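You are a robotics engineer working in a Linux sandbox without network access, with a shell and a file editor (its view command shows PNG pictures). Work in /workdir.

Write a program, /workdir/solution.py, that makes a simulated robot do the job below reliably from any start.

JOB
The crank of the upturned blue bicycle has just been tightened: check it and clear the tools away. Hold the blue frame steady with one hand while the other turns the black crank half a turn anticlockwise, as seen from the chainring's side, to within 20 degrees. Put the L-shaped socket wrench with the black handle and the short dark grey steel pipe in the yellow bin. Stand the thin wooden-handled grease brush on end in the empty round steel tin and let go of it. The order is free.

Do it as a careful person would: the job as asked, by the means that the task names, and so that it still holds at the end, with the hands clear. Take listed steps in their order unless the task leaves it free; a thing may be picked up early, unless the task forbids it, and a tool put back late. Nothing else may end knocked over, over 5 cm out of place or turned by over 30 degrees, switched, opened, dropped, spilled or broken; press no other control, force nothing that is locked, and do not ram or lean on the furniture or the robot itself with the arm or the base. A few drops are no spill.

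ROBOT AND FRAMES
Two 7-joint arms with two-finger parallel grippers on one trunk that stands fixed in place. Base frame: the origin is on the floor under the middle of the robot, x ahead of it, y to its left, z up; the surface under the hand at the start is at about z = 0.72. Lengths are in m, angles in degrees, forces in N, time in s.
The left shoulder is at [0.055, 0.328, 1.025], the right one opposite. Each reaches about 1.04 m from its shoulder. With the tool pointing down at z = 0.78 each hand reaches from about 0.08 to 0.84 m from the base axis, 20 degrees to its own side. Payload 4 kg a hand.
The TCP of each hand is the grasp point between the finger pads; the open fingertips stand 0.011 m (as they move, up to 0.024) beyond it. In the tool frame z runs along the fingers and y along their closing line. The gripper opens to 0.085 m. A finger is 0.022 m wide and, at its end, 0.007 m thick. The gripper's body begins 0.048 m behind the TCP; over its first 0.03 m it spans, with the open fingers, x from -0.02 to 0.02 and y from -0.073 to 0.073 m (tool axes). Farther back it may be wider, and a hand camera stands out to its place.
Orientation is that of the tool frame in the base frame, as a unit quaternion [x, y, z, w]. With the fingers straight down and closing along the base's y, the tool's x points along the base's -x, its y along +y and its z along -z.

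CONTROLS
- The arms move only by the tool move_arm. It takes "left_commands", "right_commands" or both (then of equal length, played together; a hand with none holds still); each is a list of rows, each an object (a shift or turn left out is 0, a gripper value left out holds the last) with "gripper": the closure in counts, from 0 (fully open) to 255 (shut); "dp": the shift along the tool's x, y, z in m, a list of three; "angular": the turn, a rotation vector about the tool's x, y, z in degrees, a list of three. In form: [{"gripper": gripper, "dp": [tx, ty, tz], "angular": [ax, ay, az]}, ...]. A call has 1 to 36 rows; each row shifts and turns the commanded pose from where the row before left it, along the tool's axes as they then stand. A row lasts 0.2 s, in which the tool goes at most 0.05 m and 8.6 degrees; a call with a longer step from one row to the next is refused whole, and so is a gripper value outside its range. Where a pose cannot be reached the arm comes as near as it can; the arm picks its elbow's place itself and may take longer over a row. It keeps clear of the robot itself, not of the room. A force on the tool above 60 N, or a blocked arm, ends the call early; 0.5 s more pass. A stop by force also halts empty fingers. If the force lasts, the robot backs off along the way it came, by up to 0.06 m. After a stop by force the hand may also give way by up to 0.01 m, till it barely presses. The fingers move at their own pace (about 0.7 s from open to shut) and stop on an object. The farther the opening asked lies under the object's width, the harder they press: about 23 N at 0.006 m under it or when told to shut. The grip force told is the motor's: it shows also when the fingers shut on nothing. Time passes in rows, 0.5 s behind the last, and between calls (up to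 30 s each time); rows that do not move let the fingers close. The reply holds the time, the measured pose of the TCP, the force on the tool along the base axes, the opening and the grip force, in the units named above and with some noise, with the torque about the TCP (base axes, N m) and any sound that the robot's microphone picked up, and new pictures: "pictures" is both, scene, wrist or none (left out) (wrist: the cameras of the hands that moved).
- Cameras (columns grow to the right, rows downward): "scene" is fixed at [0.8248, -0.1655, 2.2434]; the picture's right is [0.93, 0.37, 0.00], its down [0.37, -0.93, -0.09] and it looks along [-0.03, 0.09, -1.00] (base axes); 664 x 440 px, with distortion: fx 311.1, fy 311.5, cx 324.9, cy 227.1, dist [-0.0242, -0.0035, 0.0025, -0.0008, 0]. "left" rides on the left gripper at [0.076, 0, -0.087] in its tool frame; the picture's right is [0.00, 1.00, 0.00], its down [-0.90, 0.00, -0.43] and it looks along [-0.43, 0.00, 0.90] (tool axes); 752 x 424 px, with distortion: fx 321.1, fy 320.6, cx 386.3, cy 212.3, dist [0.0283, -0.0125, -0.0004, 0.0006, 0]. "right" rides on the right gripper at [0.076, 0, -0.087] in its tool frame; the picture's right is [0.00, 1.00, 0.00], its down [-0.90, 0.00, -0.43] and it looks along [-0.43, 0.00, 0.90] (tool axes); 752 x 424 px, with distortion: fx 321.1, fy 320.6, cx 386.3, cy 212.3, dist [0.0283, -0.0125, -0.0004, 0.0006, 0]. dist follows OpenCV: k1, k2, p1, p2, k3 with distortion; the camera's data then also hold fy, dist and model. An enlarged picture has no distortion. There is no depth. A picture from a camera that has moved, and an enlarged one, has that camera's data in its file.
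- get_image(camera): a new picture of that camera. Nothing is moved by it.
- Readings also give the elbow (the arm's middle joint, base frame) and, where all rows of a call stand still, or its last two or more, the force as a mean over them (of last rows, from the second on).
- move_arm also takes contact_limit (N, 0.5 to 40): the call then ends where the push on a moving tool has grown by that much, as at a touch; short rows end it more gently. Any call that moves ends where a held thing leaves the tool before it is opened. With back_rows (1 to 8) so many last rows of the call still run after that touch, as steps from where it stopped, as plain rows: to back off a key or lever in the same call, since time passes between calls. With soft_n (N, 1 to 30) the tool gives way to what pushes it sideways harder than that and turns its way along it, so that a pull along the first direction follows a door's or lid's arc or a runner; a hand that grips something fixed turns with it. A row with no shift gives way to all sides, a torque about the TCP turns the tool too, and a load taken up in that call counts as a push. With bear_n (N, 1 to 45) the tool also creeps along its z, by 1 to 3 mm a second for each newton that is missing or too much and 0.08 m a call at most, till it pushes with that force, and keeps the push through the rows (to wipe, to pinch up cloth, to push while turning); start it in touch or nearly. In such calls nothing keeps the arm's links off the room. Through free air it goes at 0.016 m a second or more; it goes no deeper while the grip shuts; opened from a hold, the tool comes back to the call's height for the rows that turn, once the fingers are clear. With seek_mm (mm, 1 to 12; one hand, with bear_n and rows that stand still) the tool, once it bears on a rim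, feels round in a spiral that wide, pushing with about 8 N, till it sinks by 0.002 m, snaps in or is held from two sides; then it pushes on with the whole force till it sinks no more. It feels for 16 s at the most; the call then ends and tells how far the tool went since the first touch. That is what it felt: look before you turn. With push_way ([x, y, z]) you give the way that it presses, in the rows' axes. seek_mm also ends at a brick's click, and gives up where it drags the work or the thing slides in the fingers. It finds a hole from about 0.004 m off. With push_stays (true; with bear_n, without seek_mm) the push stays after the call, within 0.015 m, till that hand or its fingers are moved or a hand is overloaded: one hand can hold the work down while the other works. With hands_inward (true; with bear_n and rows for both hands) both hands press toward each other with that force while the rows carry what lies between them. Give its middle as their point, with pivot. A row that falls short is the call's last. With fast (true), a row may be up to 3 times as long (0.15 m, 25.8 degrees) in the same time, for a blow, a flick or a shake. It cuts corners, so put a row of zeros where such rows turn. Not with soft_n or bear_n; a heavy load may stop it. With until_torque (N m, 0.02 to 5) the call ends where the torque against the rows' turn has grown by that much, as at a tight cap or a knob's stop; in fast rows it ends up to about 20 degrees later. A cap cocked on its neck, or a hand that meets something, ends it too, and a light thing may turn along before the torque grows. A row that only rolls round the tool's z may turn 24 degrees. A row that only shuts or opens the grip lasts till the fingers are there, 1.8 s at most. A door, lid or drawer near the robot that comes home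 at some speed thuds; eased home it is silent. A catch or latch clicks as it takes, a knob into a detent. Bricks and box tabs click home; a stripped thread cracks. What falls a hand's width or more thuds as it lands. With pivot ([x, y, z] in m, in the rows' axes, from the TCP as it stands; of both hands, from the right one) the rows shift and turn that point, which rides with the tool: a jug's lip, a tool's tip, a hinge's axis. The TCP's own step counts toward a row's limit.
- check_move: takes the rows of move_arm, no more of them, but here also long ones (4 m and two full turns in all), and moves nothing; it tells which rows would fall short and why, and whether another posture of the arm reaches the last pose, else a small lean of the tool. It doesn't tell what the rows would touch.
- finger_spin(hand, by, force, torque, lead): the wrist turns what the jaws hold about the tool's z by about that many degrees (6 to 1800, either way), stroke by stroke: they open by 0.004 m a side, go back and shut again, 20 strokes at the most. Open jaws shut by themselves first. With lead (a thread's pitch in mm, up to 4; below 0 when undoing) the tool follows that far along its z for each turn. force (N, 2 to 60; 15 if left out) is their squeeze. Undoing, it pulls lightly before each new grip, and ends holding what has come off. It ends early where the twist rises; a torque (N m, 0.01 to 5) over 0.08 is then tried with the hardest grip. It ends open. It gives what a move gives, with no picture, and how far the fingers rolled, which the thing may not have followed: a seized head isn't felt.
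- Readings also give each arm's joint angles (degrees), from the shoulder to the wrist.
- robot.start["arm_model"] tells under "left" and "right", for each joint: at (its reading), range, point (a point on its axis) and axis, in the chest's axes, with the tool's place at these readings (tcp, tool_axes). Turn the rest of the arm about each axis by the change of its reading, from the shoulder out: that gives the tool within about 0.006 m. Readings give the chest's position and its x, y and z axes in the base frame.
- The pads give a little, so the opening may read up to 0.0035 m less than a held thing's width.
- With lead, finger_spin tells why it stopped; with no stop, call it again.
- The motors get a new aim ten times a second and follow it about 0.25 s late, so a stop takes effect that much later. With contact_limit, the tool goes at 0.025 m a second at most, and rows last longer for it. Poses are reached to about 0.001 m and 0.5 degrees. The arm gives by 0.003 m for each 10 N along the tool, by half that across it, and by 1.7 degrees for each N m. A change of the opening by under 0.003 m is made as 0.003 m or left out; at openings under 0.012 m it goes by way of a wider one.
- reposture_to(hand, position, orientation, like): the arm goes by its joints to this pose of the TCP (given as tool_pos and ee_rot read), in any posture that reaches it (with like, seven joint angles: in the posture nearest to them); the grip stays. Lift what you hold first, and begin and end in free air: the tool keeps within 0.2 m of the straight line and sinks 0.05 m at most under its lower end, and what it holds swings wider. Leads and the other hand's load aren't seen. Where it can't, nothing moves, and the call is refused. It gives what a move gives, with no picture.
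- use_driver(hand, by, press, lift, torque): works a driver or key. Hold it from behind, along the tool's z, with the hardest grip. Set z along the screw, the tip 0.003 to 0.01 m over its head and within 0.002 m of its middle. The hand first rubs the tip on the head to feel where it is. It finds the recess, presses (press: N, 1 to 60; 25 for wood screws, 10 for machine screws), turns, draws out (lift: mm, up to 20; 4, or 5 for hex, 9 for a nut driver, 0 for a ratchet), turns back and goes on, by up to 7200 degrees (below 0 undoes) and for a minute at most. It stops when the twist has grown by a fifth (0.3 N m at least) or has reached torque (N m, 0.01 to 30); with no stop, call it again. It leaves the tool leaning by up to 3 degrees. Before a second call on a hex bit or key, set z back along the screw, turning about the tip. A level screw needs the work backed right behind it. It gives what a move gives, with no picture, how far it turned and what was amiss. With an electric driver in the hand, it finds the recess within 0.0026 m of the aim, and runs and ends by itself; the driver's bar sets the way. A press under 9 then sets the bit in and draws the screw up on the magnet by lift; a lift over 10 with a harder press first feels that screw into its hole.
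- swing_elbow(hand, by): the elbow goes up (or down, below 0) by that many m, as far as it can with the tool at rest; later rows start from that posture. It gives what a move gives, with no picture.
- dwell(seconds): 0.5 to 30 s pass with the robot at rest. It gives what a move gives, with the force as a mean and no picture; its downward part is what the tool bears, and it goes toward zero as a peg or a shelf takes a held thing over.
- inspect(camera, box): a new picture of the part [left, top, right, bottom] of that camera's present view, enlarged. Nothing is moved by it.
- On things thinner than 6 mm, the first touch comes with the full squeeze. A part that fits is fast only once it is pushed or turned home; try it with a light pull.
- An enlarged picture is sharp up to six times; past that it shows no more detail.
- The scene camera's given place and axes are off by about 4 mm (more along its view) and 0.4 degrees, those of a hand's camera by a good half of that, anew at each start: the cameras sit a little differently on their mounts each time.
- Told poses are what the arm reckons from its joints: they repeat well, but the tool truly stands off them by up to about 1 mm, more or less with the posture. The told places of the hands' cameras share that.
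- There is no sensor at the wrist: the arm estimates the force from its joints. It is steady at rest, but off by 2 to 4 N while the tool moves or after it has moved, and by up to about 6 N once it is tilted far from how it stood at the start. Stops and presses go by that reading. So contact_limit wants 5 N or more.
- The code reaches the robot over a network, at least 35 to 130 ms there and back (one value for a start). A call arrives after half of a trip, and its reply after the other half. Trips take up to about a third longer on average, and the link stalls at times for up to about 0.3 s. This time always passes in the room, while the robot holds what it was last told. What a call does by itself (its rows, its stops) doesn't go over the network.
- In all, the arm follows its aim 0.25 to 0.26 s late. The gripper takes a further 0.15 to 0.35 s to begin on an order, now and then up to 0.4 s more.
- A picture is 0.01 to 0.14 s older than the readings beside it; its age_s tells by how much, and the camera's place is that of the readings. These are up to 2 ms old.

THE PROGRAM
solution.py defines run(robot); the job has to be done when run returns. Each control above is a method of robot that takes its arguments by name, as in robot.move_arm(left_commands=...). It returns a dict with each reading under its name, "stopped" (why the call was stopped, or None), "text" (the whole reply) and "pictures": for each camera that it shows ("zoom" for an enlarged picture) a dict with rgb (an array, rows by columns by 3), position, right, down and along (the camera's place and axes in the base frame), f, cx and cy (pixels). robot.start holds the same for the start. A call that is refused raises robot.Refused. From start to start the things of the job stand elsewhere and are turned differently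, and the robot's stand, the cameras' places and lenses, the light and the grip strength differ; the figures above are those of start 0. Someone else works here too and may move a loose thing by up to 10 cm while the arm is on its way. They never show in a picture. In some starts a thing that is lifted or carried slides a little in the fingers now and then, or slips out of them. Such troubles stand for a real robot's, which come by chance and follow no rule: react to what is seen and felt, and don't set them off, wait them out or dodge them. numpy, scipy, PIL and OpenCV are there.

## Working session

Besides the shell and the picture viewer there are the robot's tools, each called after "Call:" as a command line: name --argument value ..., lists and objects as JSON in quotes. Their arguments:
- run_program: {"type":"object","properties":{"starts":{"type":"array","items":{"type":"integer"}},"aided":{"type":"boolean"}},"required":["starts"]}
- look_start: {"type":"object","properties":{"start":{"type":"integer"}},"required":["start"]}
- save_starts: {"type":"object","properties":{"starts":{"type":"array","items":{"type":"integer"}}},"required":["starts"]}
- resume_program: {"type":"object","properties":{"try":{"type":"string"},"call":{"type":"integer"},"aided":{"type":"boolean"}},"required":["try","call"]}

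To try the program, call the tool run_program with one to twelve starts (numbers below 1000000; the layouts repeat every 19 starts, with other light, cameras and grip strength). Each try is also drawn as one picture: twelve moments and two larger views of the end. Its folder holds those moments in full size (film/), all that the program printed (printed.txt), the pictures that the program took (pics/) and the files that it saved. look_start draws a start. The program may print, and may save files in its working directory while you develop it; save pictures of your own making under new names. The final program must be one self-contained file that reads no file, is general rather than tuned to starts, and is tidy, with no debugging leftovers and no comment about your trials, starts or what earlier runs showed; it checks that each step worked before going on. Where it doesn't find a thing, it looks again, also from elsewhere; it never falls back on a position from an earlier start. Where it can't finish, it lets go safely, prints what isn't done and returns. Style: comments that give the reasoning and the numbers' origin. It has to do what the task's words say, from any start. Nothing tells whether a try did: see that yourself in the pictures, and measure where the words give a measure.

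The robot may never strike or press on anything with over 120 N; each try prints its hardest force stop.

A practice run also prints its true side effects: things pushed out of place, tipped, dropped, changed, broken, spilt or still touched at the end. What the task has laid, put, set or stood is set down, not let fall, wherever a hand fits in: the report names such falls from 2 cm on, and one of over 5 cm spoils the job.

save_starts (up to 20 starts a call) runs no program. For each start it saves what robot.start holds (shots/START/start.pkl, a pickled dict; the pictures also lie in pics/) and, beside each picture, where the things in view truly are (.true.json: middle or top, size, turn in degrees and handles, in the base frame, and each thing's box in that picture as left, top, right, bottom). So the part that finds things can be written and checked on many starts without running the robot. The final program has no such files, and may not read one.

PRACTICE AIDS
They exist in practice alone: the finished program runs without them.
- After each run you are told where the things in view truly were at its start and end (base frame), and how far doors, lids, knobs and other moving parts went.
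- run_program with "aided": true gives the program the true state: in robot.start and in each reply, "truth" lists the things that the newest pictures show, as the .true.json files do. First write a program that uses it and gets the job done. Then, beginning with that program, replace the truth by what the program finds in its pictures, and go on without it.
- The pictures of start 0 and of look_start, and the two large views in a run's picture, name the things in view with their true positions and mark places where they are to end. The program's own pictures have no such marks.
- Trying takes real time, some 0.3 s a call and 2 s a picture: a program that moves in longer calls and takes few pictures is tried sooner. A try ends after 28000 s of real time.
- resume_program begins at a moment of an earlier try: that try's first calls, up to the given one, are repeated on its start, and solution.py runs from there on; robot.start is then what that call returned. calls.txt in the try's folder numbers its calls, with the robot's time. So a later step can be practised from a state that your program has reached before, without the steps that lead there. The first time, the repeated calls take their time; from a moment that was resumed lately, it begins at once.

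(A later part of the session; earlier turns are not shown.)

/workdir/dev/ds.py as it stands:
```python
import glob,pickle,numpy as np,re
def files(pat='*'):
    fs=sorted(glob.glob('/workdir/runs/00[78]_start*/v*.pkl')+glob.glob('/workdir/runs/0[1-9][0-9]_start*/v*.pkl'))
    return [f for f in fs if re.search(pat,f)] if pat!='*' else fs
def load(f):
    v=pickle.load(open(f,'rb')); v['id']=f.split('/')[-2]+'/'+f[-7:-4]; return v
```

```bash
cd /workdir/dev; sed -n 1,420p p4_job.py
```

```text
# ---------------------------------------------------------------- the job

CRUISE = FLOOR + 0.185      # a TCP this high keeps fingers and load 0.03 m over the bin's rim
DOWN = turn(X, 180)         # fingers down, with the hand's camera on the +x side
PLAY = 0.012                # how much wider than a tool the fingers open round it
TOUCH = 6.0                 # N: the lightest contact that stands out of the force reading's drift
BUMP = 10.0                 # N: for longer moves, over which the reading drifts further
ROUNDS = 10                 # a tool may be moved, slip, or need passing across, and more than once
# The hand's pose in a frame at its camera whose z axis is a line of sight. That line runs 15 degrees
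# off the tool's z axis: through the middle of the part of the picture that the fingers leave free.
GAZE = turn(Y, 15) @ shift(*-CAMERA)

# Spots on the floor to look at, with the distance to look from. The first four show all that the
# hands reach; the others show it from elsewhere, for what was hidden or in glare.
LOOKOUTS = [[(0.42, 0.22, 0.55), (0.42, -0.2, 0.55), (0.78, -0.16, 0.42), (0.72, 0.16, 0.42)],
            [(0.36, 0.0, 0.4), (0.58, -0.05, 0.4), (0.58, -0.4, 0.4), (0.34, -0.42, 0.4)],
            [(0.34, 0.4, 0.45), (0.56, 0.34, 0.45), (0.84, -0.36, 0.36), (0.86, -0.06, 0.34)]]


def lifted(pose, height):
    """Pose, raised to a TCP height."""
    return shift(z=height - pose[2, 3]) @ pose


def levelled(pose):
    """The pose with the same origin and compass direction whose z axis points up."""
    return shift(*pose[:3, 3]) @ turn(Z, heading(pose))


def gazing(camera, target):
    """The hand's pose that has its camera at this place, upright and aimed at the target."""
    way = np.subtract(target, camera)
    return aimed(camera, way, np.cross(way, Z)) @ GAZE


class Job:
    def __init__(self, robot):
        self.left, self.right = self.arms = Arm(robot, "left"), Arm(robot, "right")
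        self.where = {}             # the pose at which each thing has been seen
        self.presumed = {}          # where to look first for a thing that was let go, or has strayed
        self.stray = np.zeros(2)    # how far the lookouts are shifted
        self.chance = np.random.default_rng(0)
        self.floor = FloorMap()
        self.crank_goal = None      # the angle half a turn on from the first one seen
        self.last_grasp = None
        self.misses = []            # grasps that did not get hold of their tool

    # ------------------------------------------------------------ common

    @property
    def holder(self):
        return next((arm for arm in self.arms if arm.held), None)

    def solids(self, *but):
        """Everything known to be in the way, except the things named."""
        shapes = {BIKE: bike_solids, BIN: bin_solids, TIN: tin_solids,
                  WRENCH: WRENCH.solids, PIPE: PIPE.solids, BRUSH: BRUSH.solids}
        return ROBOT_STAND + [solid for thing, pose in self.where.items() if thing not in but
                              for solid in shapes[thing](pose)]

    @staticmethod
    def easiest(arm, paths, costs, batch=24):
        """The path with the least cost and strain together, as (path, first posture, that sum),
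        or None. Paths are tried cheapest first, until no further one can win."""
        order = [k for k in np.argsort(costs) if np.isfinite(costs[k])]
        best, now = None, arm.joints if arm.held else None
        for first in range(0, len(order), batch):
            part = order[first:first + batch]
            if best and costs[part[0]] >= best[2]:
                break
            postures, strains = arm.chain.postures([paths[k] for k in part], now)
            sums = strains + [costs[k] for k in part]
            k = sums.argmin()
            if sums[k] < (best[2] if best else np.inf):
                best = paths[part[k]], postures[k], sums[k]
        return best

    @staticmethod
    def rest(arm):
        """Go out to the arm's own side, where it is in the way of nothing."""
        aside = shift(0.33, 0.55 * arm.outward, FLOOR + 0.42) @ DOWN
        if not arm.at(aside, 0.02, 10):
            arm.travel(aside)

    def other(self, arm):
        return self.left if arm is self.right else self.right

    def unfold(self):
        """Turn each hand's camera outward, which brings all joints near the middle of their range."""
        for arm in self.arms:
            goal = shift(*arm.pose[:3, 3]) @ DOWN
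            if not arm.reposture(goal, arm.chain.postures([[goal]])[0][0]):
                arm.travel(goal)
        return True

    # ------------------------------------------------------------ looking

    def look_down(self, x, y, distance):
        """A view of a spot on the floor, from as nearly overhead as the arm and the bicycle allow,
        or None. A hand with a load does the looking itself."""
        arm = self.holder or (self.left if y > 0 else self.right)
        bearing = np.degrees(np.arctan2(y - 0.33 * arm.outward, x))
        slants = np.array([-20, -9, 0, 10, 20, 30, 40])
        poses = np.array([shift(x, y, FLOOR) @ turn(Z, bearing / 2) @ turn(Y, -slant)
                          @ shift(z=distance) @ DOWN @ GAZE for slant in slants])
        free = clearance(poses, hand_balls(arm.OPEN), self.solids()) > 0.06
        choice = self.easiest(arm, poses[:, None], np.where(free, np.abs(slants) / 40, np.inf))
        if not choice:
            return None
        self.rest(self.other(arm))
        if not arm.held and arm.opening < 0.08:
            arm.grip(arm.OPEN)
        arm.travel(choice[0][0], choice[1])
        view = arm.look()
        self.floor.add(view)
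        return view

    def lookouts(self, things, leads):
        """Where to look for these things, in turn: where they are presumed, then all over the floor.
        Meanwhile leads fills with the finds that were not sure, as (margin, thing, pose)."""
        for aside, thing in itertools.product((0, 0.12, -0.12), things):
            if thing in self.presumed and thing not in self.where:
                yield *self.presumed[thing][:2, 3] + (0, aside), 0.5
        followed = []
        for group in LOOKOUTS:
            for x, y, distance in group:
                yield *self.stray + (x, y), distance
            # The best leads get a close look: that shows edges which glare or shade had wiped out.
            for _ in range(3):
                fresh = [(margin, thing, pose) for margin, thing, pose in leads if thing not in self.where
                         and all(apart(pose, other)[0] > 0.04 for other in followed)]
                if fresh:
                    _, thing, pose = max(fresh, key=lambda lead: lead[0])
                    followed.append(pose)
                    yield *pose[:2, 3] + self.stray / 2, 0.5 if thing == BIN else 0.28

    def search(self, *things):
        """Look until the place of each of these things is known. A doubtful find is taken only if
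        no lookout shows a better one."""
        leads = []
        for lookout in self.lookouts(things, leads):
            missing = [thing for thing in things if thing not in self.where]
            if not missing:
                break
            view = self.look_down(*lookout)
            for thing in missing if view else ():
                pose, margin = find(thing, view, self.presumed.get(thing))
                if margin > SURE:
                    self.where[thing] = pose
                elif pose is not None:
                    leads.append((margin, thing, pose))
        else:
            self.stray = self.chance.uniform(-0.06, 0.06, 2)        # the next search gets new views
        for margin, thing, pose in sorted(leads, key=lambda lead: -lead[0]):
            if margin > 0:
                self.where.setdefault(thing, pose)
        for thing in things:
            self.presumed.pop(thing, None)

    def survey(self):
        """Find everything before anything is moved, so that each is known as an obstacle, too."""
        self.search(BIN, TIN, WRENCH, PIPE, BRUSH)
        return True

    def locate(self, *things):
        self.search(*things)
        for thing in things:
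            if thing not in self.where:
                raise Trouble(f"the {thing} is nowhere to be seen")

    def doubt(self, thing):
        self.presumed[thing] = self.where.pop(thing)

    def confirm(self, thing, view):
        """Take a thing's place anew from this view. Returns whether it shows the thing."""
        pose, margin = find(thing, view, self.where[thing])
        if margin > SURE:
            self.where[thing] = pose
        return margin > SURE

    def watch(self, tool, arm):
        """Look at a tool from where the hand is, until two pictures agree. Returns its pose."""
        for _ in range(5):
            before = self.where[tool]
            if not self.confirm(tool, arm.look()):
                self.doubt(tool)
                raise Trouble(f"the {tool} is no longer where it was")
            off, turned = apart(before, self.where[tool])
            if off < 0.004 and turned < 3:
                return self.where[tool]
        raise Trouble(f"the {tool} does not come to rest")

    # ------------------------------------------------------------ crank

    def find_bike(self):
        """Both hands look ahead; the two pictures together give the frame's place."""
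        for x, y, z in ((0.5, 0.25, 1.42), (0.56, 0.2, 1.3)):
            views = []
            for arm in self.arms:
                arm.travel(gazing((x, y * arm.outward, z), (1.0, 0.1 * arm.outward, 1.18)))
                views.append(arm.look())
            if (pose := find_frame(views)) is not None:
                self.where[BIKE] = pose
                return
        raise Trouble("the blue frame is nowhere to be seen")

    def read_crank(self):
        """Look at the chainring from two places; this also sets the frame's place exactly.
        Returns the crank's angle, anticlockwise from the rear."""
        for places in (((0.17, -0.31, 0.03), (0.0, -0.33, 0.04)),
                       ((0.12, -0.3, -0.08), (0.02, -0.3, 0.12))):
            views = []
            for place in places:
                camera, spindle = placed(self.where[BIKE], [place, (0, -CRANK_OUT, 0)])
                self.right.travel(gazing(camera, spindle))
                views.append(self.right.look())
            if seen := find_crank(views, self.where[BIKE]):
                self.where[BIKE], angle = seen
                return angle
        del self.where[BIKE]
        raise Trouble("the crank cannot be made out")

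    @contextlib.contextmanager
    def frame_held(self):
        """The left hand grips the down tube, far enough from the spindle to leave the other hand
        its circle. Whatever happens, it lets go and withdraws at the end."""
        arm, (a, b, radius) = self.left, DOWN_TUBE
        tube = unit(np.subtract(b, a))
        grips = [self.where[BIKE] @ aimed(a + 0.2 * tube + 0.005 * Y, Y, way * np.cross(tube, Y))
                 for way in (1, -1)]
        choice = self.easiest(arm, [[grip @ shift(z=-back) for back in (0.22, 0.15, 0.07, 0.0)]
                                    for grip in grips], [0, 0])
        if not choice:
            raise Trouble("the frame is out of reach")
        path, posture, _ = choice
        arm.travel(path[0], posture)
        try:
            arm.go(path[1:3])
            arm.go(path[3:], contact_limit=BUMP)
            arm.grip(0)
            if abs(arm.opening - 2 * radius) > 0.012:
                raise Trouble(f"the fingers met {arm.opening:.3f} m, which is not the down tube")
            yield
        finally:
            arm.grip(arm.OPEN)
            arm.move(path[:1])

    def swing_crank(self, begin, end):
        """Take the crank arm with the right hand and carry it from one angle to another."""
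        arm, bike = self.right, self.where[BIKE]

        def away(pose):
            """Back along the fingers, then straight out from the bicycle's side."""
            return [pose @ shift(z=-0.05), *[shift(*-out * bike[:3, 1]) @ pose for out in (0.1, 0.16)]]

        # The fingers go just outside the chainring. Leaning outward by 18 degrees, the hand has
        # its wrist on the spindle's axis, so the arm stays nearly still while the hand rolls.
        lean = np.radians(18)
        fingers = np.cos(lean) * Y + np.sin(lean) * X
        grips = [aimed((RING_RADIUS + 0.027, -CRANK_OUT, 0), fingers, way * Z) for way in (1, -1)]
        angles = np.linspace(begin, end, 2 + int(abs(end - begin) / 12))
        arcs = [[bike @ turn(Y, -angle) @ grip for angle in angles] for grip in grips]
        choice = self.easiest(arm, [away(arc[0])[::-1] + arc + away(arc[-1]) for arc in arcs], [0, 0])
        if not choice:
            raise Trouble("the crank's circle is out of reach")
        path, posture, _ = choice
        arm.grip(0.05)
        arm.travel(path[0], posture)
        try:
            arm.go(path[1:3])
            arm.go(path[3:4], contact_limit=BUMP)
            arm.grip(0)
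            if not 0.012 < arm.opening < 0.028:
                raise Trouble(f"the fingers met {arm.opening:.3f} m, which is not the crank arm")
            if stopped := arm.move(path[4:-3], angle=4.1):          # 20 degrees a second
                raise Trouble(f"the crank did not turn freely ({stopped})")
        finally:
            arm.grip(0.05)
            arm.move(away(arm.aim))
            arm.grip(arm.OPEN)

    def turn_crank(self):
        """Look at the crank and turn it by what is missing. Returns whether nothing was missing."""
        if BIKE not in self.where:
            self.find_bike()
        angle = self.read_crank()
        if self.crank_goal is None:
            self.crank_goal = angle + 180
        missing = (self.crank_goal - angle + 90) % 360 - 90
        print('  crank', angle, missing, self.where[BIKE][:3, 3].round(3), round(heading(self.where[BIKE]), 1))  # DEV
        if abs(missing) < 10:               # half of the 20 degrees allowed
            return True
        with self.frame_held():
            self.swing_crank(angle, angle + missing)
        return False

    # ------------------------------------------------------------ taking a tool

    def grasps(self, tool):
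        """The ways to take a lying tool, as (tool poses, their costs)."""
        lying = self.where[tool]
        opening = 2 * tool.radius + PLAY
        tips = [(x, y * (opening / 2 + 0.0075), fingertip(opening - PLAY / 2))
                for x in (-0.011, 0.011) for y in (-1, 1)]
        if tool is BRUSH:
            # Leaning toward the handle's end, the hand still points well down once the brush
            # is upright.
            leans = [(0, 30, 0.0), (0, 22, 0.2), (0, 12, 0.5), (0, 0, 0.8), (0, -15, 1.2),
                     (180, -22, 0.6), (180, -10, 0.8), (180, 5, 1.0), (180, 18, 1.2), (180, 30, 1.3)]
        else:
            # Leaning away from its camera, the hand is narrow enough for the bin either way round.
            # But the more it leans, the less of the pads bears on the tool.
            leans = [(flip, pitch, cost) for flip in (0, 180)
                     for pitch, cost in ((0, 0.2), (10, 0.0), (18, 0.3), (26, 0.8), (34, 1.5))]
        # The wrench goes in with the hand leaning over its socket, so it is taken that way.
        rolls = (-4 * np.sign(lying[2, 2]), 0) if tool is WRENCH else (0,)
        poses, costs = [], []
        for hold, roll, (flip, pitch, cost), aside in itertools.product(
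                tool.holds, rolls, leans, (0, -0.003, 0.003)):
            pose = (levelled(lying) @ shift(hold, aside) @ turn(X, roll) @ turn(Z, flip)
                    @ turn(Y, -pitch) @ DOWN)
            # As deep as can be: the lowest corner of a fingertip ends 1.5 mm over the floor.
            sink = (placed(pose, tips)[:, 2].min() - FLOOR - 0.0015) / -pose[2, 2]
            poses.append(pose @ shift(z=sink))
            costs.append(cost + tool.weight * 25 * abs(hold - tool.holds[0]) + 60 * abs(aside)
                         + 0.03 * abs(roll - rolls[0]))
        poses = np.array(poses)
        # A finger that grazes another round tool only rolls it aside, but from all else the hand
        # keeps as far as a place may be misjudged: 4 mm at least, and 12 mm where it can.
        loose = [solid for other in TOOLS if other is not tool and other in self.where
                 for solid in other.solids(self.where[other])]
        grazes, gaps = clearance(poses, hand_balls(opening), loose), self.room(tool, poses)
        costs = costs + 150 * (np.maximum(0.005 - grazes, 0) + np.maximum(0.012 - gaps, 0))
        # Things that it does not know may be in the way, too. So a grasp like one that has missed
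        # costs more, and after two misses it is out.
        missed = sum(np.maximum(1 - np.array([apart(pose, miss) for pose in poses]) @ (1 / 0.03, 1 / 40), 0)
                     for miss in self.misses)
        return poses, np.where((grazes > -0.004) & (gaps > 0.004) & (missed < 1.5), costs + missed, np.inf)

    @staticmethod
    def approach(grasp):
        """From over a grasp down into it; the last stretch runs along the fingers."""
        return [lifted(grasp @ shift(z=-0.1), CRUISE), grasp @ shift(z=-0.045), grasp]

    def room(self, tool, grasps):
        """For each grasp, how near the hand comes to anything but the tools on its way down."""
        over, near, goal = np.swapaxes([self.approach(grasp) for grasp in grasps], 0, 1)
        way = [*np.linspace(over, near, 8), *np.linspace(near, goal, 6)]
        hand, solids = hand_balls(2 * tool.radius + PLAY), self.solids(*TOOLS)
        return np.min([clearance(poses, hand, solids) for poses in way], axis=0)

    def plan_take(self, tool, destination):
        """The best (arm, grasp, posture) for which destination(arm, tool, hold) has a place, or None."""
        poses, costs = self.grasps(tool)
        order = [k for k in np.argsort(costs)[:150] if np.isfinite(costs[k])]
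        best, least = None, np.inf
        for arm in self.arms if order else ():
            postures, strains = arm.chain.postures([self.approach(poses[k]) for k in order])
            # Far over on the other arm's side it would come too near that arm.
            sums = costs[order] + strains + 10 * max(-arm.outward * self.where[tool][1, 3] - 0.25, 0)
            tried = []
            for n in np.argsort(sums):
                grasp = poses[order[n]]
                if sums[n] >= least:
                    break
                # Grasps that are turned alike have the same places open to them.
                if any(apart(grasp, other)[1] < 3 for other in tried):
                    continue
                tried.append(grasp)
                place = destination(arm, tool, inverse(grasp) @ self.where[tool])
                if place and sums[n] + place[2] < least:
                    best, least = (arm, grasp, postures[n]), sums[n] + place[2]
        print('  plan', tool, destination.__name__, best and best[0].side, round(least, 2), best and (inverse(best[1]) @ self.where[tool])[:3, [0, 3]].T.round(3).tolist())  # DEV
        return best

    def take(self, tool, arm, grasp, posture):
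        """Close in on the tool, looking at it again at each stop, then grip and lift it."""
        self.rest(self.other(arm))
        planned = self.where[tool]
        self.misses.append(grasp)   # until it has held
        arm.grip(2 * tool.radius + PLAY)
        arm.travel(self.approach(grasp)[0], posture)
        for close in (False, True):
            seen = self.watch(tool, arm)
            _, near, goal = self.approach(seen @ inverse(planned) @ grasp)
            off, turned = apart(planned, seen)
            if off > 0.015 or turned > 8 or self.room(tool, [goal])[0] < 0.002:
                if close:           # from here, one end of it may be out of the picture
                    self.doubt(tool)
                raise Trouble(f"the {tool} lies {off:.3f} m and {turned:.0f} degrees off the plan")
            arm.go([near], contact_limit=BUMP)
        self.doubt(tool)            # from here on it may be pushed
        arm.move([goal], contact_limit=TOUCH)
        if not arm.at(goal, 0.005):
            raise Trouble(f"the fingers met something beside the {tool}")
        arm.grip(0)
        if abs(arm.opening - 2 * tool.radius) > 0.005:
            met = arm.opening
            arm.grip(max(met, 2 * tool.radius) + 0.007)
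            raise Trouble(f"the fingers met {met:.3f} m, which is not the {tool}")
        arm.held, arm.hold = tool, inverse(arm.pose) @ self.presumed.pop(tool)
        arm.hold[1, 3] = 0          # closing has drawn it to the middle
        self.last_grasp = goal
        self.misses.clear()
        arm.go([shift(z=0.04) @ arm.aim], step=0.012)
        arm.look()
        arm.rise(CRUISE, step=0.03)

    def let_go(self, arm):
        tool, arm.held = arm.held, None
        self.presumed[tool] = arm.pose @ arm.hold
        arm.grip(2 * tool.radius + 0.007)

    @staticmethod
    def lying_flat(hold):
        """The hand's pose over a tool that lies along x at the origin, the side up that it was
        taken from."""
        hand = inverse(hold)
        return hand if hand[2, 2] < 0 else turn(X, 180) @ hand
```

```bash
cd /workdir/dev; sed -n 421,900p p4_job.py
```

```text
    def carry(self, arm, container, destination):
        """Bring the tool over its container, and see that both are as the plan has them.
        Returns the path that goes on from there."""
        checked = container != BIN
        for _ in range(5):
            self.locate(container)
            place = destination(arm, arm.held, arm.hold)
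            if not place:
                raise Trouble(f"the {arm.side} hand cannot bring the {arm.held} into the {container}")
            path, posture, _ = place
            if arm.at(path[0], 0.03, 12):
                arm.go(path[:1], step=0.02)
            else:
                arm.travel(path[0], posture)
            planned = inverse(self.where[container]) @ path[0] @ arm.hold
            view = arm.look()
            # Little of the bin shows from this close, and in glare too little. If that is not
            # enough, it is sought from above, in case it has been moved.
            if not checked:
                checked = True
                if not self.confirm(BIN, view):
                    self.doubt(BIN)
                    continue
            off, turned = apart(planned, inverse(self.where[container]) @ path[0] @ arm.hold)
            print('  carry', round(off, 4), round(turned, 1))  # DEV
            if off < 0.0025 and turned < 1.5:
                return path
        raise Trouble(f"the {arm.held} does not stay lined up with the {container}")

    # ------------------------------------------------------------ bin

    def place_in_bin(self, arm, tool, hold):
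        """Where the hand can lay the tool on the bin's floor: (path, posture, cost) or None."""
        box = self.where[BIN]
        load = np.column_stack([placed(hold, tool.balls[:, :3]), tool.balls[:, 3]])
        hand = hand_balls(2 * tool.radius + 0.007)
        poses, costs = [], []
        for way, roll in itertools.product((0, 180), range(-24, 25, 4)):
            pose = turn(Z, way) @ turn(X, roll) @ self.lying_flat(hold)
            # The knuckles are the widest part, so they go in the middle.
            knuckles = placed(pose, [(0, 0, -0.073)])[0]
            lowest = (placed(pose, load[:, :3])[:, 2] - load[:, 3]).min()
            for along in np.arange(-0.02, 0.025, 0.004):
                poses.append(box @ shift(along, -knuckles[1], BIN_FLOOR - lowest) @ pose)
                costs.append(60 * (-lowest - tool.radius) + abs(roll) / 100)
        poses = np.array(poses)
        balls = np.vstack([hand, load])
        walls = np.min([clearance(shift(z=up) @ poses, balls, bin_solids(box))
                        for up in np.arange(0, 0.13, 0.02)], axis=0)
        # The pipe has to cross the wrench's socket, but should miss its handle.
        inside = [solid for other in (WRENCH, PIPE) if other in self.where
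                  for solid in other.solids(self.where[other])[:2]]
        contents = clearance(poses, balls, inside)
        costs = (costs + 200 * np.maximum(0.008 - walls, 0) + 20 * np.maximum(0.03 - walls, 0)
                 + 100 * np.maximum(0.006 - contents, 0))
        costs[(walls < 0.002) | (clearance(poses, hand, self.solids(BIN, WRENCH, PIPE)) < 0.01)] = np.inf
        return self.easiest(arm, [[lifted(pose, CRUISE), shift(z=0.07) @ pose, pose] for pose in poses],
                            costs)

    def lay_in_bin(self, arm):
        path = self.carry(arm, BIN, self.place_in_bin)
        arm.move([shift(z=-0.003) @ path[-1]], contact_limit=TOUCH)
        self.doubt(BIN)             # so that the outcome is judged by where the bin stands by then
        # It may come to rest on the other tool, which is 0.025 m thick at most.
        if arm.pose[2, 3] > path[-1][2, 3] + 0.035:
            raise Trouble(f"the {arm.held} met something over the bin's floor")
        self.let_go(arm)
        arm.go([path[0]], step=0.02)

    # ------------------------------------------------------------ floor

    def place_on_floor(self, arm, tool, hold):
        """A free spot that both hands reach, to take the tool anew: (path, posture, cost) or None."""
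        spots = np.array([shift(x, y, FLOOR + tool.radius) @ turn(Z, yaw)
                          for x in np.arange(0.36, 0.57, 0.025) for y in np.arange(-0.15, 0.151, 0.025)
                          for yaw in range(0, 360, 30)])
        poses = spots @ self.lying_flat(hold)
        spots = poses @ hold
        solids = self.solids(tool)
        gaps = np.minimum(clearance(spots, tool.balls, solids),
                          clearance(poses, hand_balls(0.04), solids))
        costs = (30 * np.maximum(0.06 - gaps, 0) + 2 * np.abs(spots[:, 1, 3])
                 + 5 * self.floor.crowding(placed(spots, tool.balls[:, :3])))
        costs[gaps < 0.02] = np.inf
        return self.easiest(arm, [[lifted(pose, CRUISE), pose] for pose in poses], costs)

    def lay_on_floor(self, arm):
        """Lay the tool on a free spot or, failing that, back where it was taken from."""
        self.search(BIN, TIN)       # one of them may be in doubt
        back = [lifted(self.last_grasp, CRUISE), self.last_grasp], None, 0
        (over, pose), posture, _ = self.place_on_floor(arm, arm.held, arm.hold) or back
        arm.travel(over, posture)
        arm.go([shift(z=0.04) @ pose], contact_limit=BUMP)
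        arm.move([shift(z=-0.003) @ pose], contact_limit=TOUCH)
        self.let_go(arm)
        arm.go([arm.aim @ shift(z=-0.045), over], step=0.02)

    # ------------------------------------------------------------ tin

    def place_in_tin(self, arm, tool, hold):
        """Where the hand can stand the brush in the tin: (path, posture, cost) or None."""
        # Bristles down, it leans on the rim by 12 degrees: twice what tips it over the edge of its
        # foot, so it will not fall the other way, yet a friction of 0.23 keeps that foot from
        # sliding. It leans away from the hand, which then points down more steeply.
        lean = 12
        foot = TIN_RADIUS - 0.002 - tool.radius - TIN_TOP * np.tan(np.radians(lean))
        standing = (shift(-foot, 0, TIN_FLOOR + 0.001) @ turn(Y, 90 - lean)
                    @ shift(-tool.bars[-1][1][0]) @ self.lying_flat(hold))
        sides = np.array([self.where[TIN] @ turn(Z, yaw) for yaw in range(0, 360, 15)])
        poses = sides @ standing
        gaps = clearance(poses, hand_balls(0.04), self.solids(TIN, tool))
        # The arm, from the gripper's body on, has to stay well over what lies on the floor.
        low = placed(poses, hand_balls(0.04)[:, :3])[..., 2].min(1) < TIN_TOP + FLOOR + 0.02
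        costs = np.where((gaps > 0.015) & ~low, 20 * np.maximum(0.05 - gaps, 0), np.inf)
        # It goes down through the middle of the tin and only then over to the rim.
        middles = sides @ shift(0.02) @ standing
        paths = [[shift(z=0.11) @ middle, shift(z=0.02) @ middle, shift(z=0.008) @ pose, pose,
                  pose @ shift(z=-0.08)] for pose, middle in zip(poses, middles)]
        return self.easiest(arm, paths, costs)

    def tin_has_stayed(self, arm):
        """Look with this hand whether the tin is where it was: from its own side, and slantwise,
        to see under the hand that holds the brush."""
        tin = self.where[TIN]
        out = np.clip(arm.outward * tin[1, 3] + 0.4, 0.33, 0.65)
        arm.travel(gazing((0.4, out * arm.outward, FLOOR + 0.5), tin[:3, 3]))
        pose, margin = find(TIN, arm.look(), tin)
        print('  stayed', round(margin, 2), pose is not None and round(apart(pose, tin)[0], 4))  # DEV
        return margin > SURE and apart(pose, tin)[0] < 0.015    # the brush has that much room

    def stand_in_tin(self, arm):
        # Once the brush is upright the hand's camera looks past the tin. So it looks beforehand,
        # and the other hand looks before the brush is let go. If that one does not see the tin,
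        # it is sought from above once more; if it is still there, it was only hidden.
        for again in (False, True):
            view = self.look_down(*self.where[TIN][:2, 3], 0.32)
            if view and not self.confirm(TIN, view):
                self.doubt(TIN)
            path = self.carry(arm, TIN, self.place_in_tin)
            arm.move(path[1:4], contact_limit=TOUCH)
            if arm.pose[2, 3] > path[3][2, 3] + 0.015:
                self.doubt(TIN)
                raise Trouble("the brush met something over the tin's floor")
            if again or self.tin_has_stayed(self.other(arm)):
                break
            arm.go(path[2::-1], step=0.02)
        self.let_go(arm)
        self.left.tallest = self.right.tallest = np.ptp(BRUSH.balls[:, 0]) + 2 * BRUSH.radius
        arm.grip(0.05)
        arm.go([path[4]], step=0.02)
        arm.go([shift(z=0.1) @ arm.aim])

    def brush_stands(self):
        """Look at the tin from two sides. Returns whether the brush is seen to stand in it."""
        x, y = self.where[TIN][:2, 3]
        spots = [(x, y + 0.17), (x, y - 0.17), (x + 0.15, y)]
        views = []
        for view in filter(None, (self.look_down(*spot, 0.45) for spot in spots)):
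            self.confirm(TIN, view)
            for other in views:
                if (pose := find_standing([other, view], self.where[TIN])) is not None:
                    self.where[BRUSH] = pose
                    return True
            views.append(view)
        return False

    # ------------------------------------------------------------ one step, from start to end

    def is_home(self, tool, container):
        """Look for the tool and its container. Returns whether the one is in the other."""
        if container == BIN:
            self.locate(tool, BIN)
            inside = placed(inverse(self.where[BIN]) @ self.where[tool], tool.balls[:, :3])
            return (np.abs(inside[:, :2]) < BIN_HALF).all()
        self.locate(TIN)
        # It can be in the tin only if it left the hand over or near the rim.
        last = self.presumed.get(tool)
        if last is not None and last[2, 3] > FLOOR + 0.05 and apart(last, self.where[TIN])[0] < 0.25:
            if self.brush_stands():
                return True
        self.locate(tool)
        return False

    def clear_away(self, tool, container):
        """Look for the tool and put it in its container. Returns whether it was there already."""
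        destination, deliver = ((self.place_in_bin, self.lay_in_bin) if container == BIN
                                else (self.place_in_tin, self.stand_in_tin))
        if self.is_home(tool, container):
            return True
        if not (plan := self.plan_take(tool, destination)):
            # No hand gets it from here to there: it is laid down where both reach it.
            plan, deliver = self.plan_take(tool, self.place_on_floor), self.lay_on_floor
        if not plan:
            self.doubt(tool)
            self.misses.clear()
            raise Trouble(f"no hand can take the {tool} where it lies")
        self.take(tool, *plan)
        deliver(plan[0])
        return False

    def recover(self):
        """Rise out of wherever the hands are, and lay down what they hold."""
        for arm in self.arms:
            arm.rise(CRUISE, step=0.02)
            if arm.held:
                self.lay_on_floor(arm)

    def withdraw(self):
        for arm in self.arms:
            self.rest(arm)
        return True

    def persist(self, step, *arguments):
        """Repeat a step until it sees its work done. Returns whether it came to that."""
        for _ in range(ROUNDS):
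            try:
                self.recover()
                if step(*arguments):
                    return True
            except Lost as lost:
                print(f"Looking again: {lost}.")
                self.presumed[lost.tool] = lost.place
            except Trouble as trouble:
                print(f"Looking again: {trouble}.")
        return False


def run(robot):
    robot = wrap(robot)  # DEV
    job = Job(robot)
    # The crank comes first, while the hands are empty. The standing brush is the easiest thing to
    # knock over, so it comes last.
    steps = {"unfolding the arms": (job.unfold,),
             "turning the crank by half a turn": (job.turn_crank,),
             "looking over the floor": (job.survey,),
             "putting the socket wrench in the bin": (job.clear_away, WRENCH, BIN),
             "putting the pipe in the bin": (job.clear_away, PIPE, BIN),
             "standing the brush in the tin": (job.clear_away, BRUSH, TIN),
             "taking the hands away": (job.withdraw,)}
    undone = [name for name, step in steps.items() if not job.persist(*step)]
    print("Not done: " + "; ".join(undone) + "." if undone else "Each step is seen to be done.")
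```

```bash
cd /workdir; ls runs | tail -30; cat /tmp/show.py; cat dev/shim.py; cat dev/ev.py; cat dev/rep.py; ls dev
```

```text
019_start28
019_start34
019_start36
019_start38
019_start41
019_start48
019_start54
019_start61
020_start67
020_start76
020_start81
020_start88
020_start95
021_start67
021_start76
021_start81
021_start88
022_start1000
022_start1001
022_start1002
022_start1003
022_start1004
022_start1005
023_start1003
023_start1006
023_start1007
023_start1008
023_start1009
023_start1010
024_start1010
import sys,pickle,cv2,numpy as np
run=sys.argv[1]; ims=[]
for n in sys.argv[2:]:
    d=pickle.load(open(f'runs/{run}/v{int(n):03d}.pkl','rb'))
    im=np.ascontiguousarray(d['pic']['rgb'][...,::-1]); cv2.putText(im,n,(5,25),0,0.8,(0,0,255),2); ims.append(im)
if len(ims)%2: ims.append(ims[0]*0)
cv2.imwrite('v/show.png',np.vstack([np.hstack(ims[i:i+2]) for i in range(0,len(ims),2)]))
import builtins as _b, pickle as _p, sys as _s, time as _t
_log=open('log.txt','w',buffering=1)
def print(*a):
    _b.print(*a,file=_log)
    if not str(a[0]).startswith(' '): _b.print(*a)
class Wrap:
    def __init__(s,r): s.r=r; s.start=r.start; s.Refused=r.Refused; s.n=0; s.v=0; s.last=r.start
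    def __getattr__(s,name):
        def f(**kw):
            try: L=getattr(s.r,name)(**kw)
            except s.r.Refused as e:
                print('   #refused',name,e); raise
            s.n+=1
            if name=='get_image':
                s.v+=1; fr=_s._getframe(1); arm=fr.f_locals['self']; fr=fr.f_back; tag=fr.f_code.co_name+'<'+fr.f_back.f_code.co_name
                _p.dump(dict(pic=L['pictures'][arm.side],truth={t['name']:t for t in L.get('truth',[])},hand=arm.pose,opening=arm.opening,side=arm.side,tag=tag,held=str(arm.held) if arm.held else None,hold=arm.hold,offset=arm.offset),open('v%03d.pkl'%s.v,'wb'))
                print('  view',s.v,tag,'cpu %.0f'%_t.process_time())
            if 'time_s' in L and 'left_tool_pos' in L:
                s.last=L
                h=kw.get('hand') or ('left' if 'left_commands' in kw else 'right')
                rows=kw.get(h+'_commands',[])
                print('   #%d t=%.0f %s %s n=%d%s'%(s.n,L['time_s'],name[:4],h[0],len(rows),' cl' if 'contact_limit' in kw else ''),L[h+'_tool_pos'],'q',' '.join('%d'%round(a) for a in L[h+'_joint angles']),'F',L[h+'_force'],'o',L[h+'_opening'],L[h+'_grip_force'],L['stopped'] or '',*[(k,L[k]) for k in L if 'sound' in k or 'short' in k or 'hear' in k])
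            return L
        return f
def wrap(r): return Wrap(r)
import sys,time,pickle
exec(''.join(open('/workdir/dev/'+f).read() for f in ('p0_head.py','p1_shapes.py','p3_eyes.py')))
import ds
from dv import save
cv2.setNumThreads(1)
NAMES={WRENCH:'socket wrench',PIPE:'steel pipe',BRUSH:'grease brush',BIN:'spares bin',TIN:'open tin'}
BY={v:k for k,v in NAMES.items()}
def true_pose(thing,v):
    t=v['truth'].get(NAMES[thing])
    if not t: return None
    def P(z): return shift(*t['centre'][:2],z)@turn(Z,t['yaw'])
    if isinstance(thing,Tool) and t['foot_top_z'][1]>0.7205+2*thing.radius+0.002: return 'up'
    if thing is WRENCH: return P(FLOOR+WRENCH.radius)@turn(Z,180)@shift(0,-0.0345)
    if thing is PIPE: return P(FLOOR+PIPE.radius)
    if thing is BRUSH: return P(FLOOR+0.0065)
    if thing==BIN: return P(FLOOR)@turn(Z,-90)
    return shift(*t['centre'][:2],FLOOR)
def mkview(v,held=True,offset=np.zeros(3)):
    w=View(v['pic'],v['hand'][:3,:3]@offset); w.cover_hand(v['hand'],v['opening'])
    if v['held'] and held: w.cover_tool(BY[v['held']],v['hand']@v['hold'])
    return w
def err(thing,T,P):
    d=inverse(T)@P; a=wrapped(heading(d))
    if thing is PIPE: a=(a+90)%180-90
    return d[0,3]*1000,d[1,3]*1000,a
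def draw(w,sketch,P,im=None,col=(0,255,0)):
    if im is None: im=(w.picture['rgb']*(0.5+0.5*w.free[...,None])).astype(np.uint8)
    u=w.project(sketch.spots(P[None],w.eye))[0,::2]
    for (x,y),k in zip(u,sketch.kinds):
        if k[0] and abs(x)<2000 and abs(y)<2000: cv2.circle(im,(int(round(x)),int(round(y))),1,col,-1)
    return im
OFFS=pickle.load(open('/workdir/dev/offs.pkl','rb'))
def off(v): return OFFS[int(v['id'].split('start')[1].split('/')[0]),v['side']]
def cview(v,held=True): return mkview(v,held,off(v))
def pmap(f,xs):
    import multiprocessing as mp
    with mp.Pool(2) as p: return p.map(f,xs,chunksize=4)
def true_bike(v):
    for n in (3,4,1,2,6):
        u=ds.load('/workdir/runs/'+v['id'][:-3]+'v%03d.pkl'%n)
        if 'crank' in u['truth']: return shift(*u['truth']['crank']['pivot'])@turn(Z,-80)
def true_angle(v): return 26+v['truth']['crank']['now']
SKETCHES={k:v[0] for k,v in LOOKS.items()}
def sc_of(m,sh): return (m-UNSEEN*(1-sh))/max(sh,0.01)
import sys,glob,re
for d in sorted(sum([glob.glob('/workdir/runs/%s_*'%a) for a in sys.argv[1:]],[])):
    L=open(d+'/log.txt').read().splitlines()
    views=sum(l.startswith('  view') for l in L)
    stops=[re.sub(r'.*?(#\d+ ).*?(\[.*?\]).*?F (\[.*?\]).*stopped in (row \d+) \(\w+ hand\): (.{30}).*',r'\1\2 \3 \4 \5',l) for l in L if l.startswith('   #') and 'stopped' in l]
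    heard=[l.split()[0]+l[l.index("('heard"):] for l in L if "('heard" in l]
    cr=[l.split()[2] for l in L if l.startswith('  crank')]
    st=[' '.join(l.split()[1:]) for l in L if l.startswith('  stayed')]
    car=[l.split()[1] for l in L if l.startswith('  carry')]
    hold=[l.split()[-3] for l in L if l.startswith('  hold') and abs(float(l.split()[-3]))>0.003]
    print(d.split('/')[-1],'v',views,'cr',cr[1:],'carry',len(car),'hold',hold,'tin',st,stops,heard,[l for l in L if not l.startswith(' ') and not l.startswith('Each')],*[l for l in L if 'refused' in l])
build.sh
cal.py
cal2.py
cal3.py
ds.py
ds2.py
dv.py
e1.py
e10.py
e11.py
e12.py
e12r.py
e13.py
e14.py
e15.py
e16.py
e17.py
e18.py
e19.py
e2.py
e20.py
e21.py
e22.py
e23.py
e24.py
e25.py
e26.py
e27.py
e3.py
e4.py
e5.py
e6.py
e7.py
e8.py
e8r.py
e9.py
ev.py
fake.py
inject.py
kin.py
mont.py
offs.pkl
p0_head.py
p0_head_v3.py
p0_head_v4.py
p1_shapes.py
p1_shapes_v3.py
p1_shapes_v4.py
p2_arm.py
p2_arm_v1.py
p2_arm_v3.py
p2_arm_v4.py
p3_eyes.py
p3_eyes_v1.py
p3_eyes_v3.py
p3_eyes_v4.py
p4_job.py
p4_job_v1.py
p4_job_v2.py
p4_job_v3.py
p4_job_v4.py
rep.py
shim.py
sol_keep.py
t_arm.py
truth_eyes.py
x_slip.py
xlib.py
```

```bash
cd /workdir; cut -c1-260 runs/023_start1010/printed.txt | tail -150
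```

```text
Looking again: the grease brush left the fingers.
Looking again: a place is out of the right arm's reach.
Looking again: the grease brush left the fingers.
Looking again: the grease brush left the fingers.
Looking again: a place is out of the right arm's reach.
Looking again: the grease brush left the fingers.
Looking again: the grease brush left the fingers.
Looking again: a place is out of the right arm's reach.
Looking again: the grease brush left the fingers.
Looking again: the brush met something over the tin's floor.
Not done: standing the brush in the tin.
```

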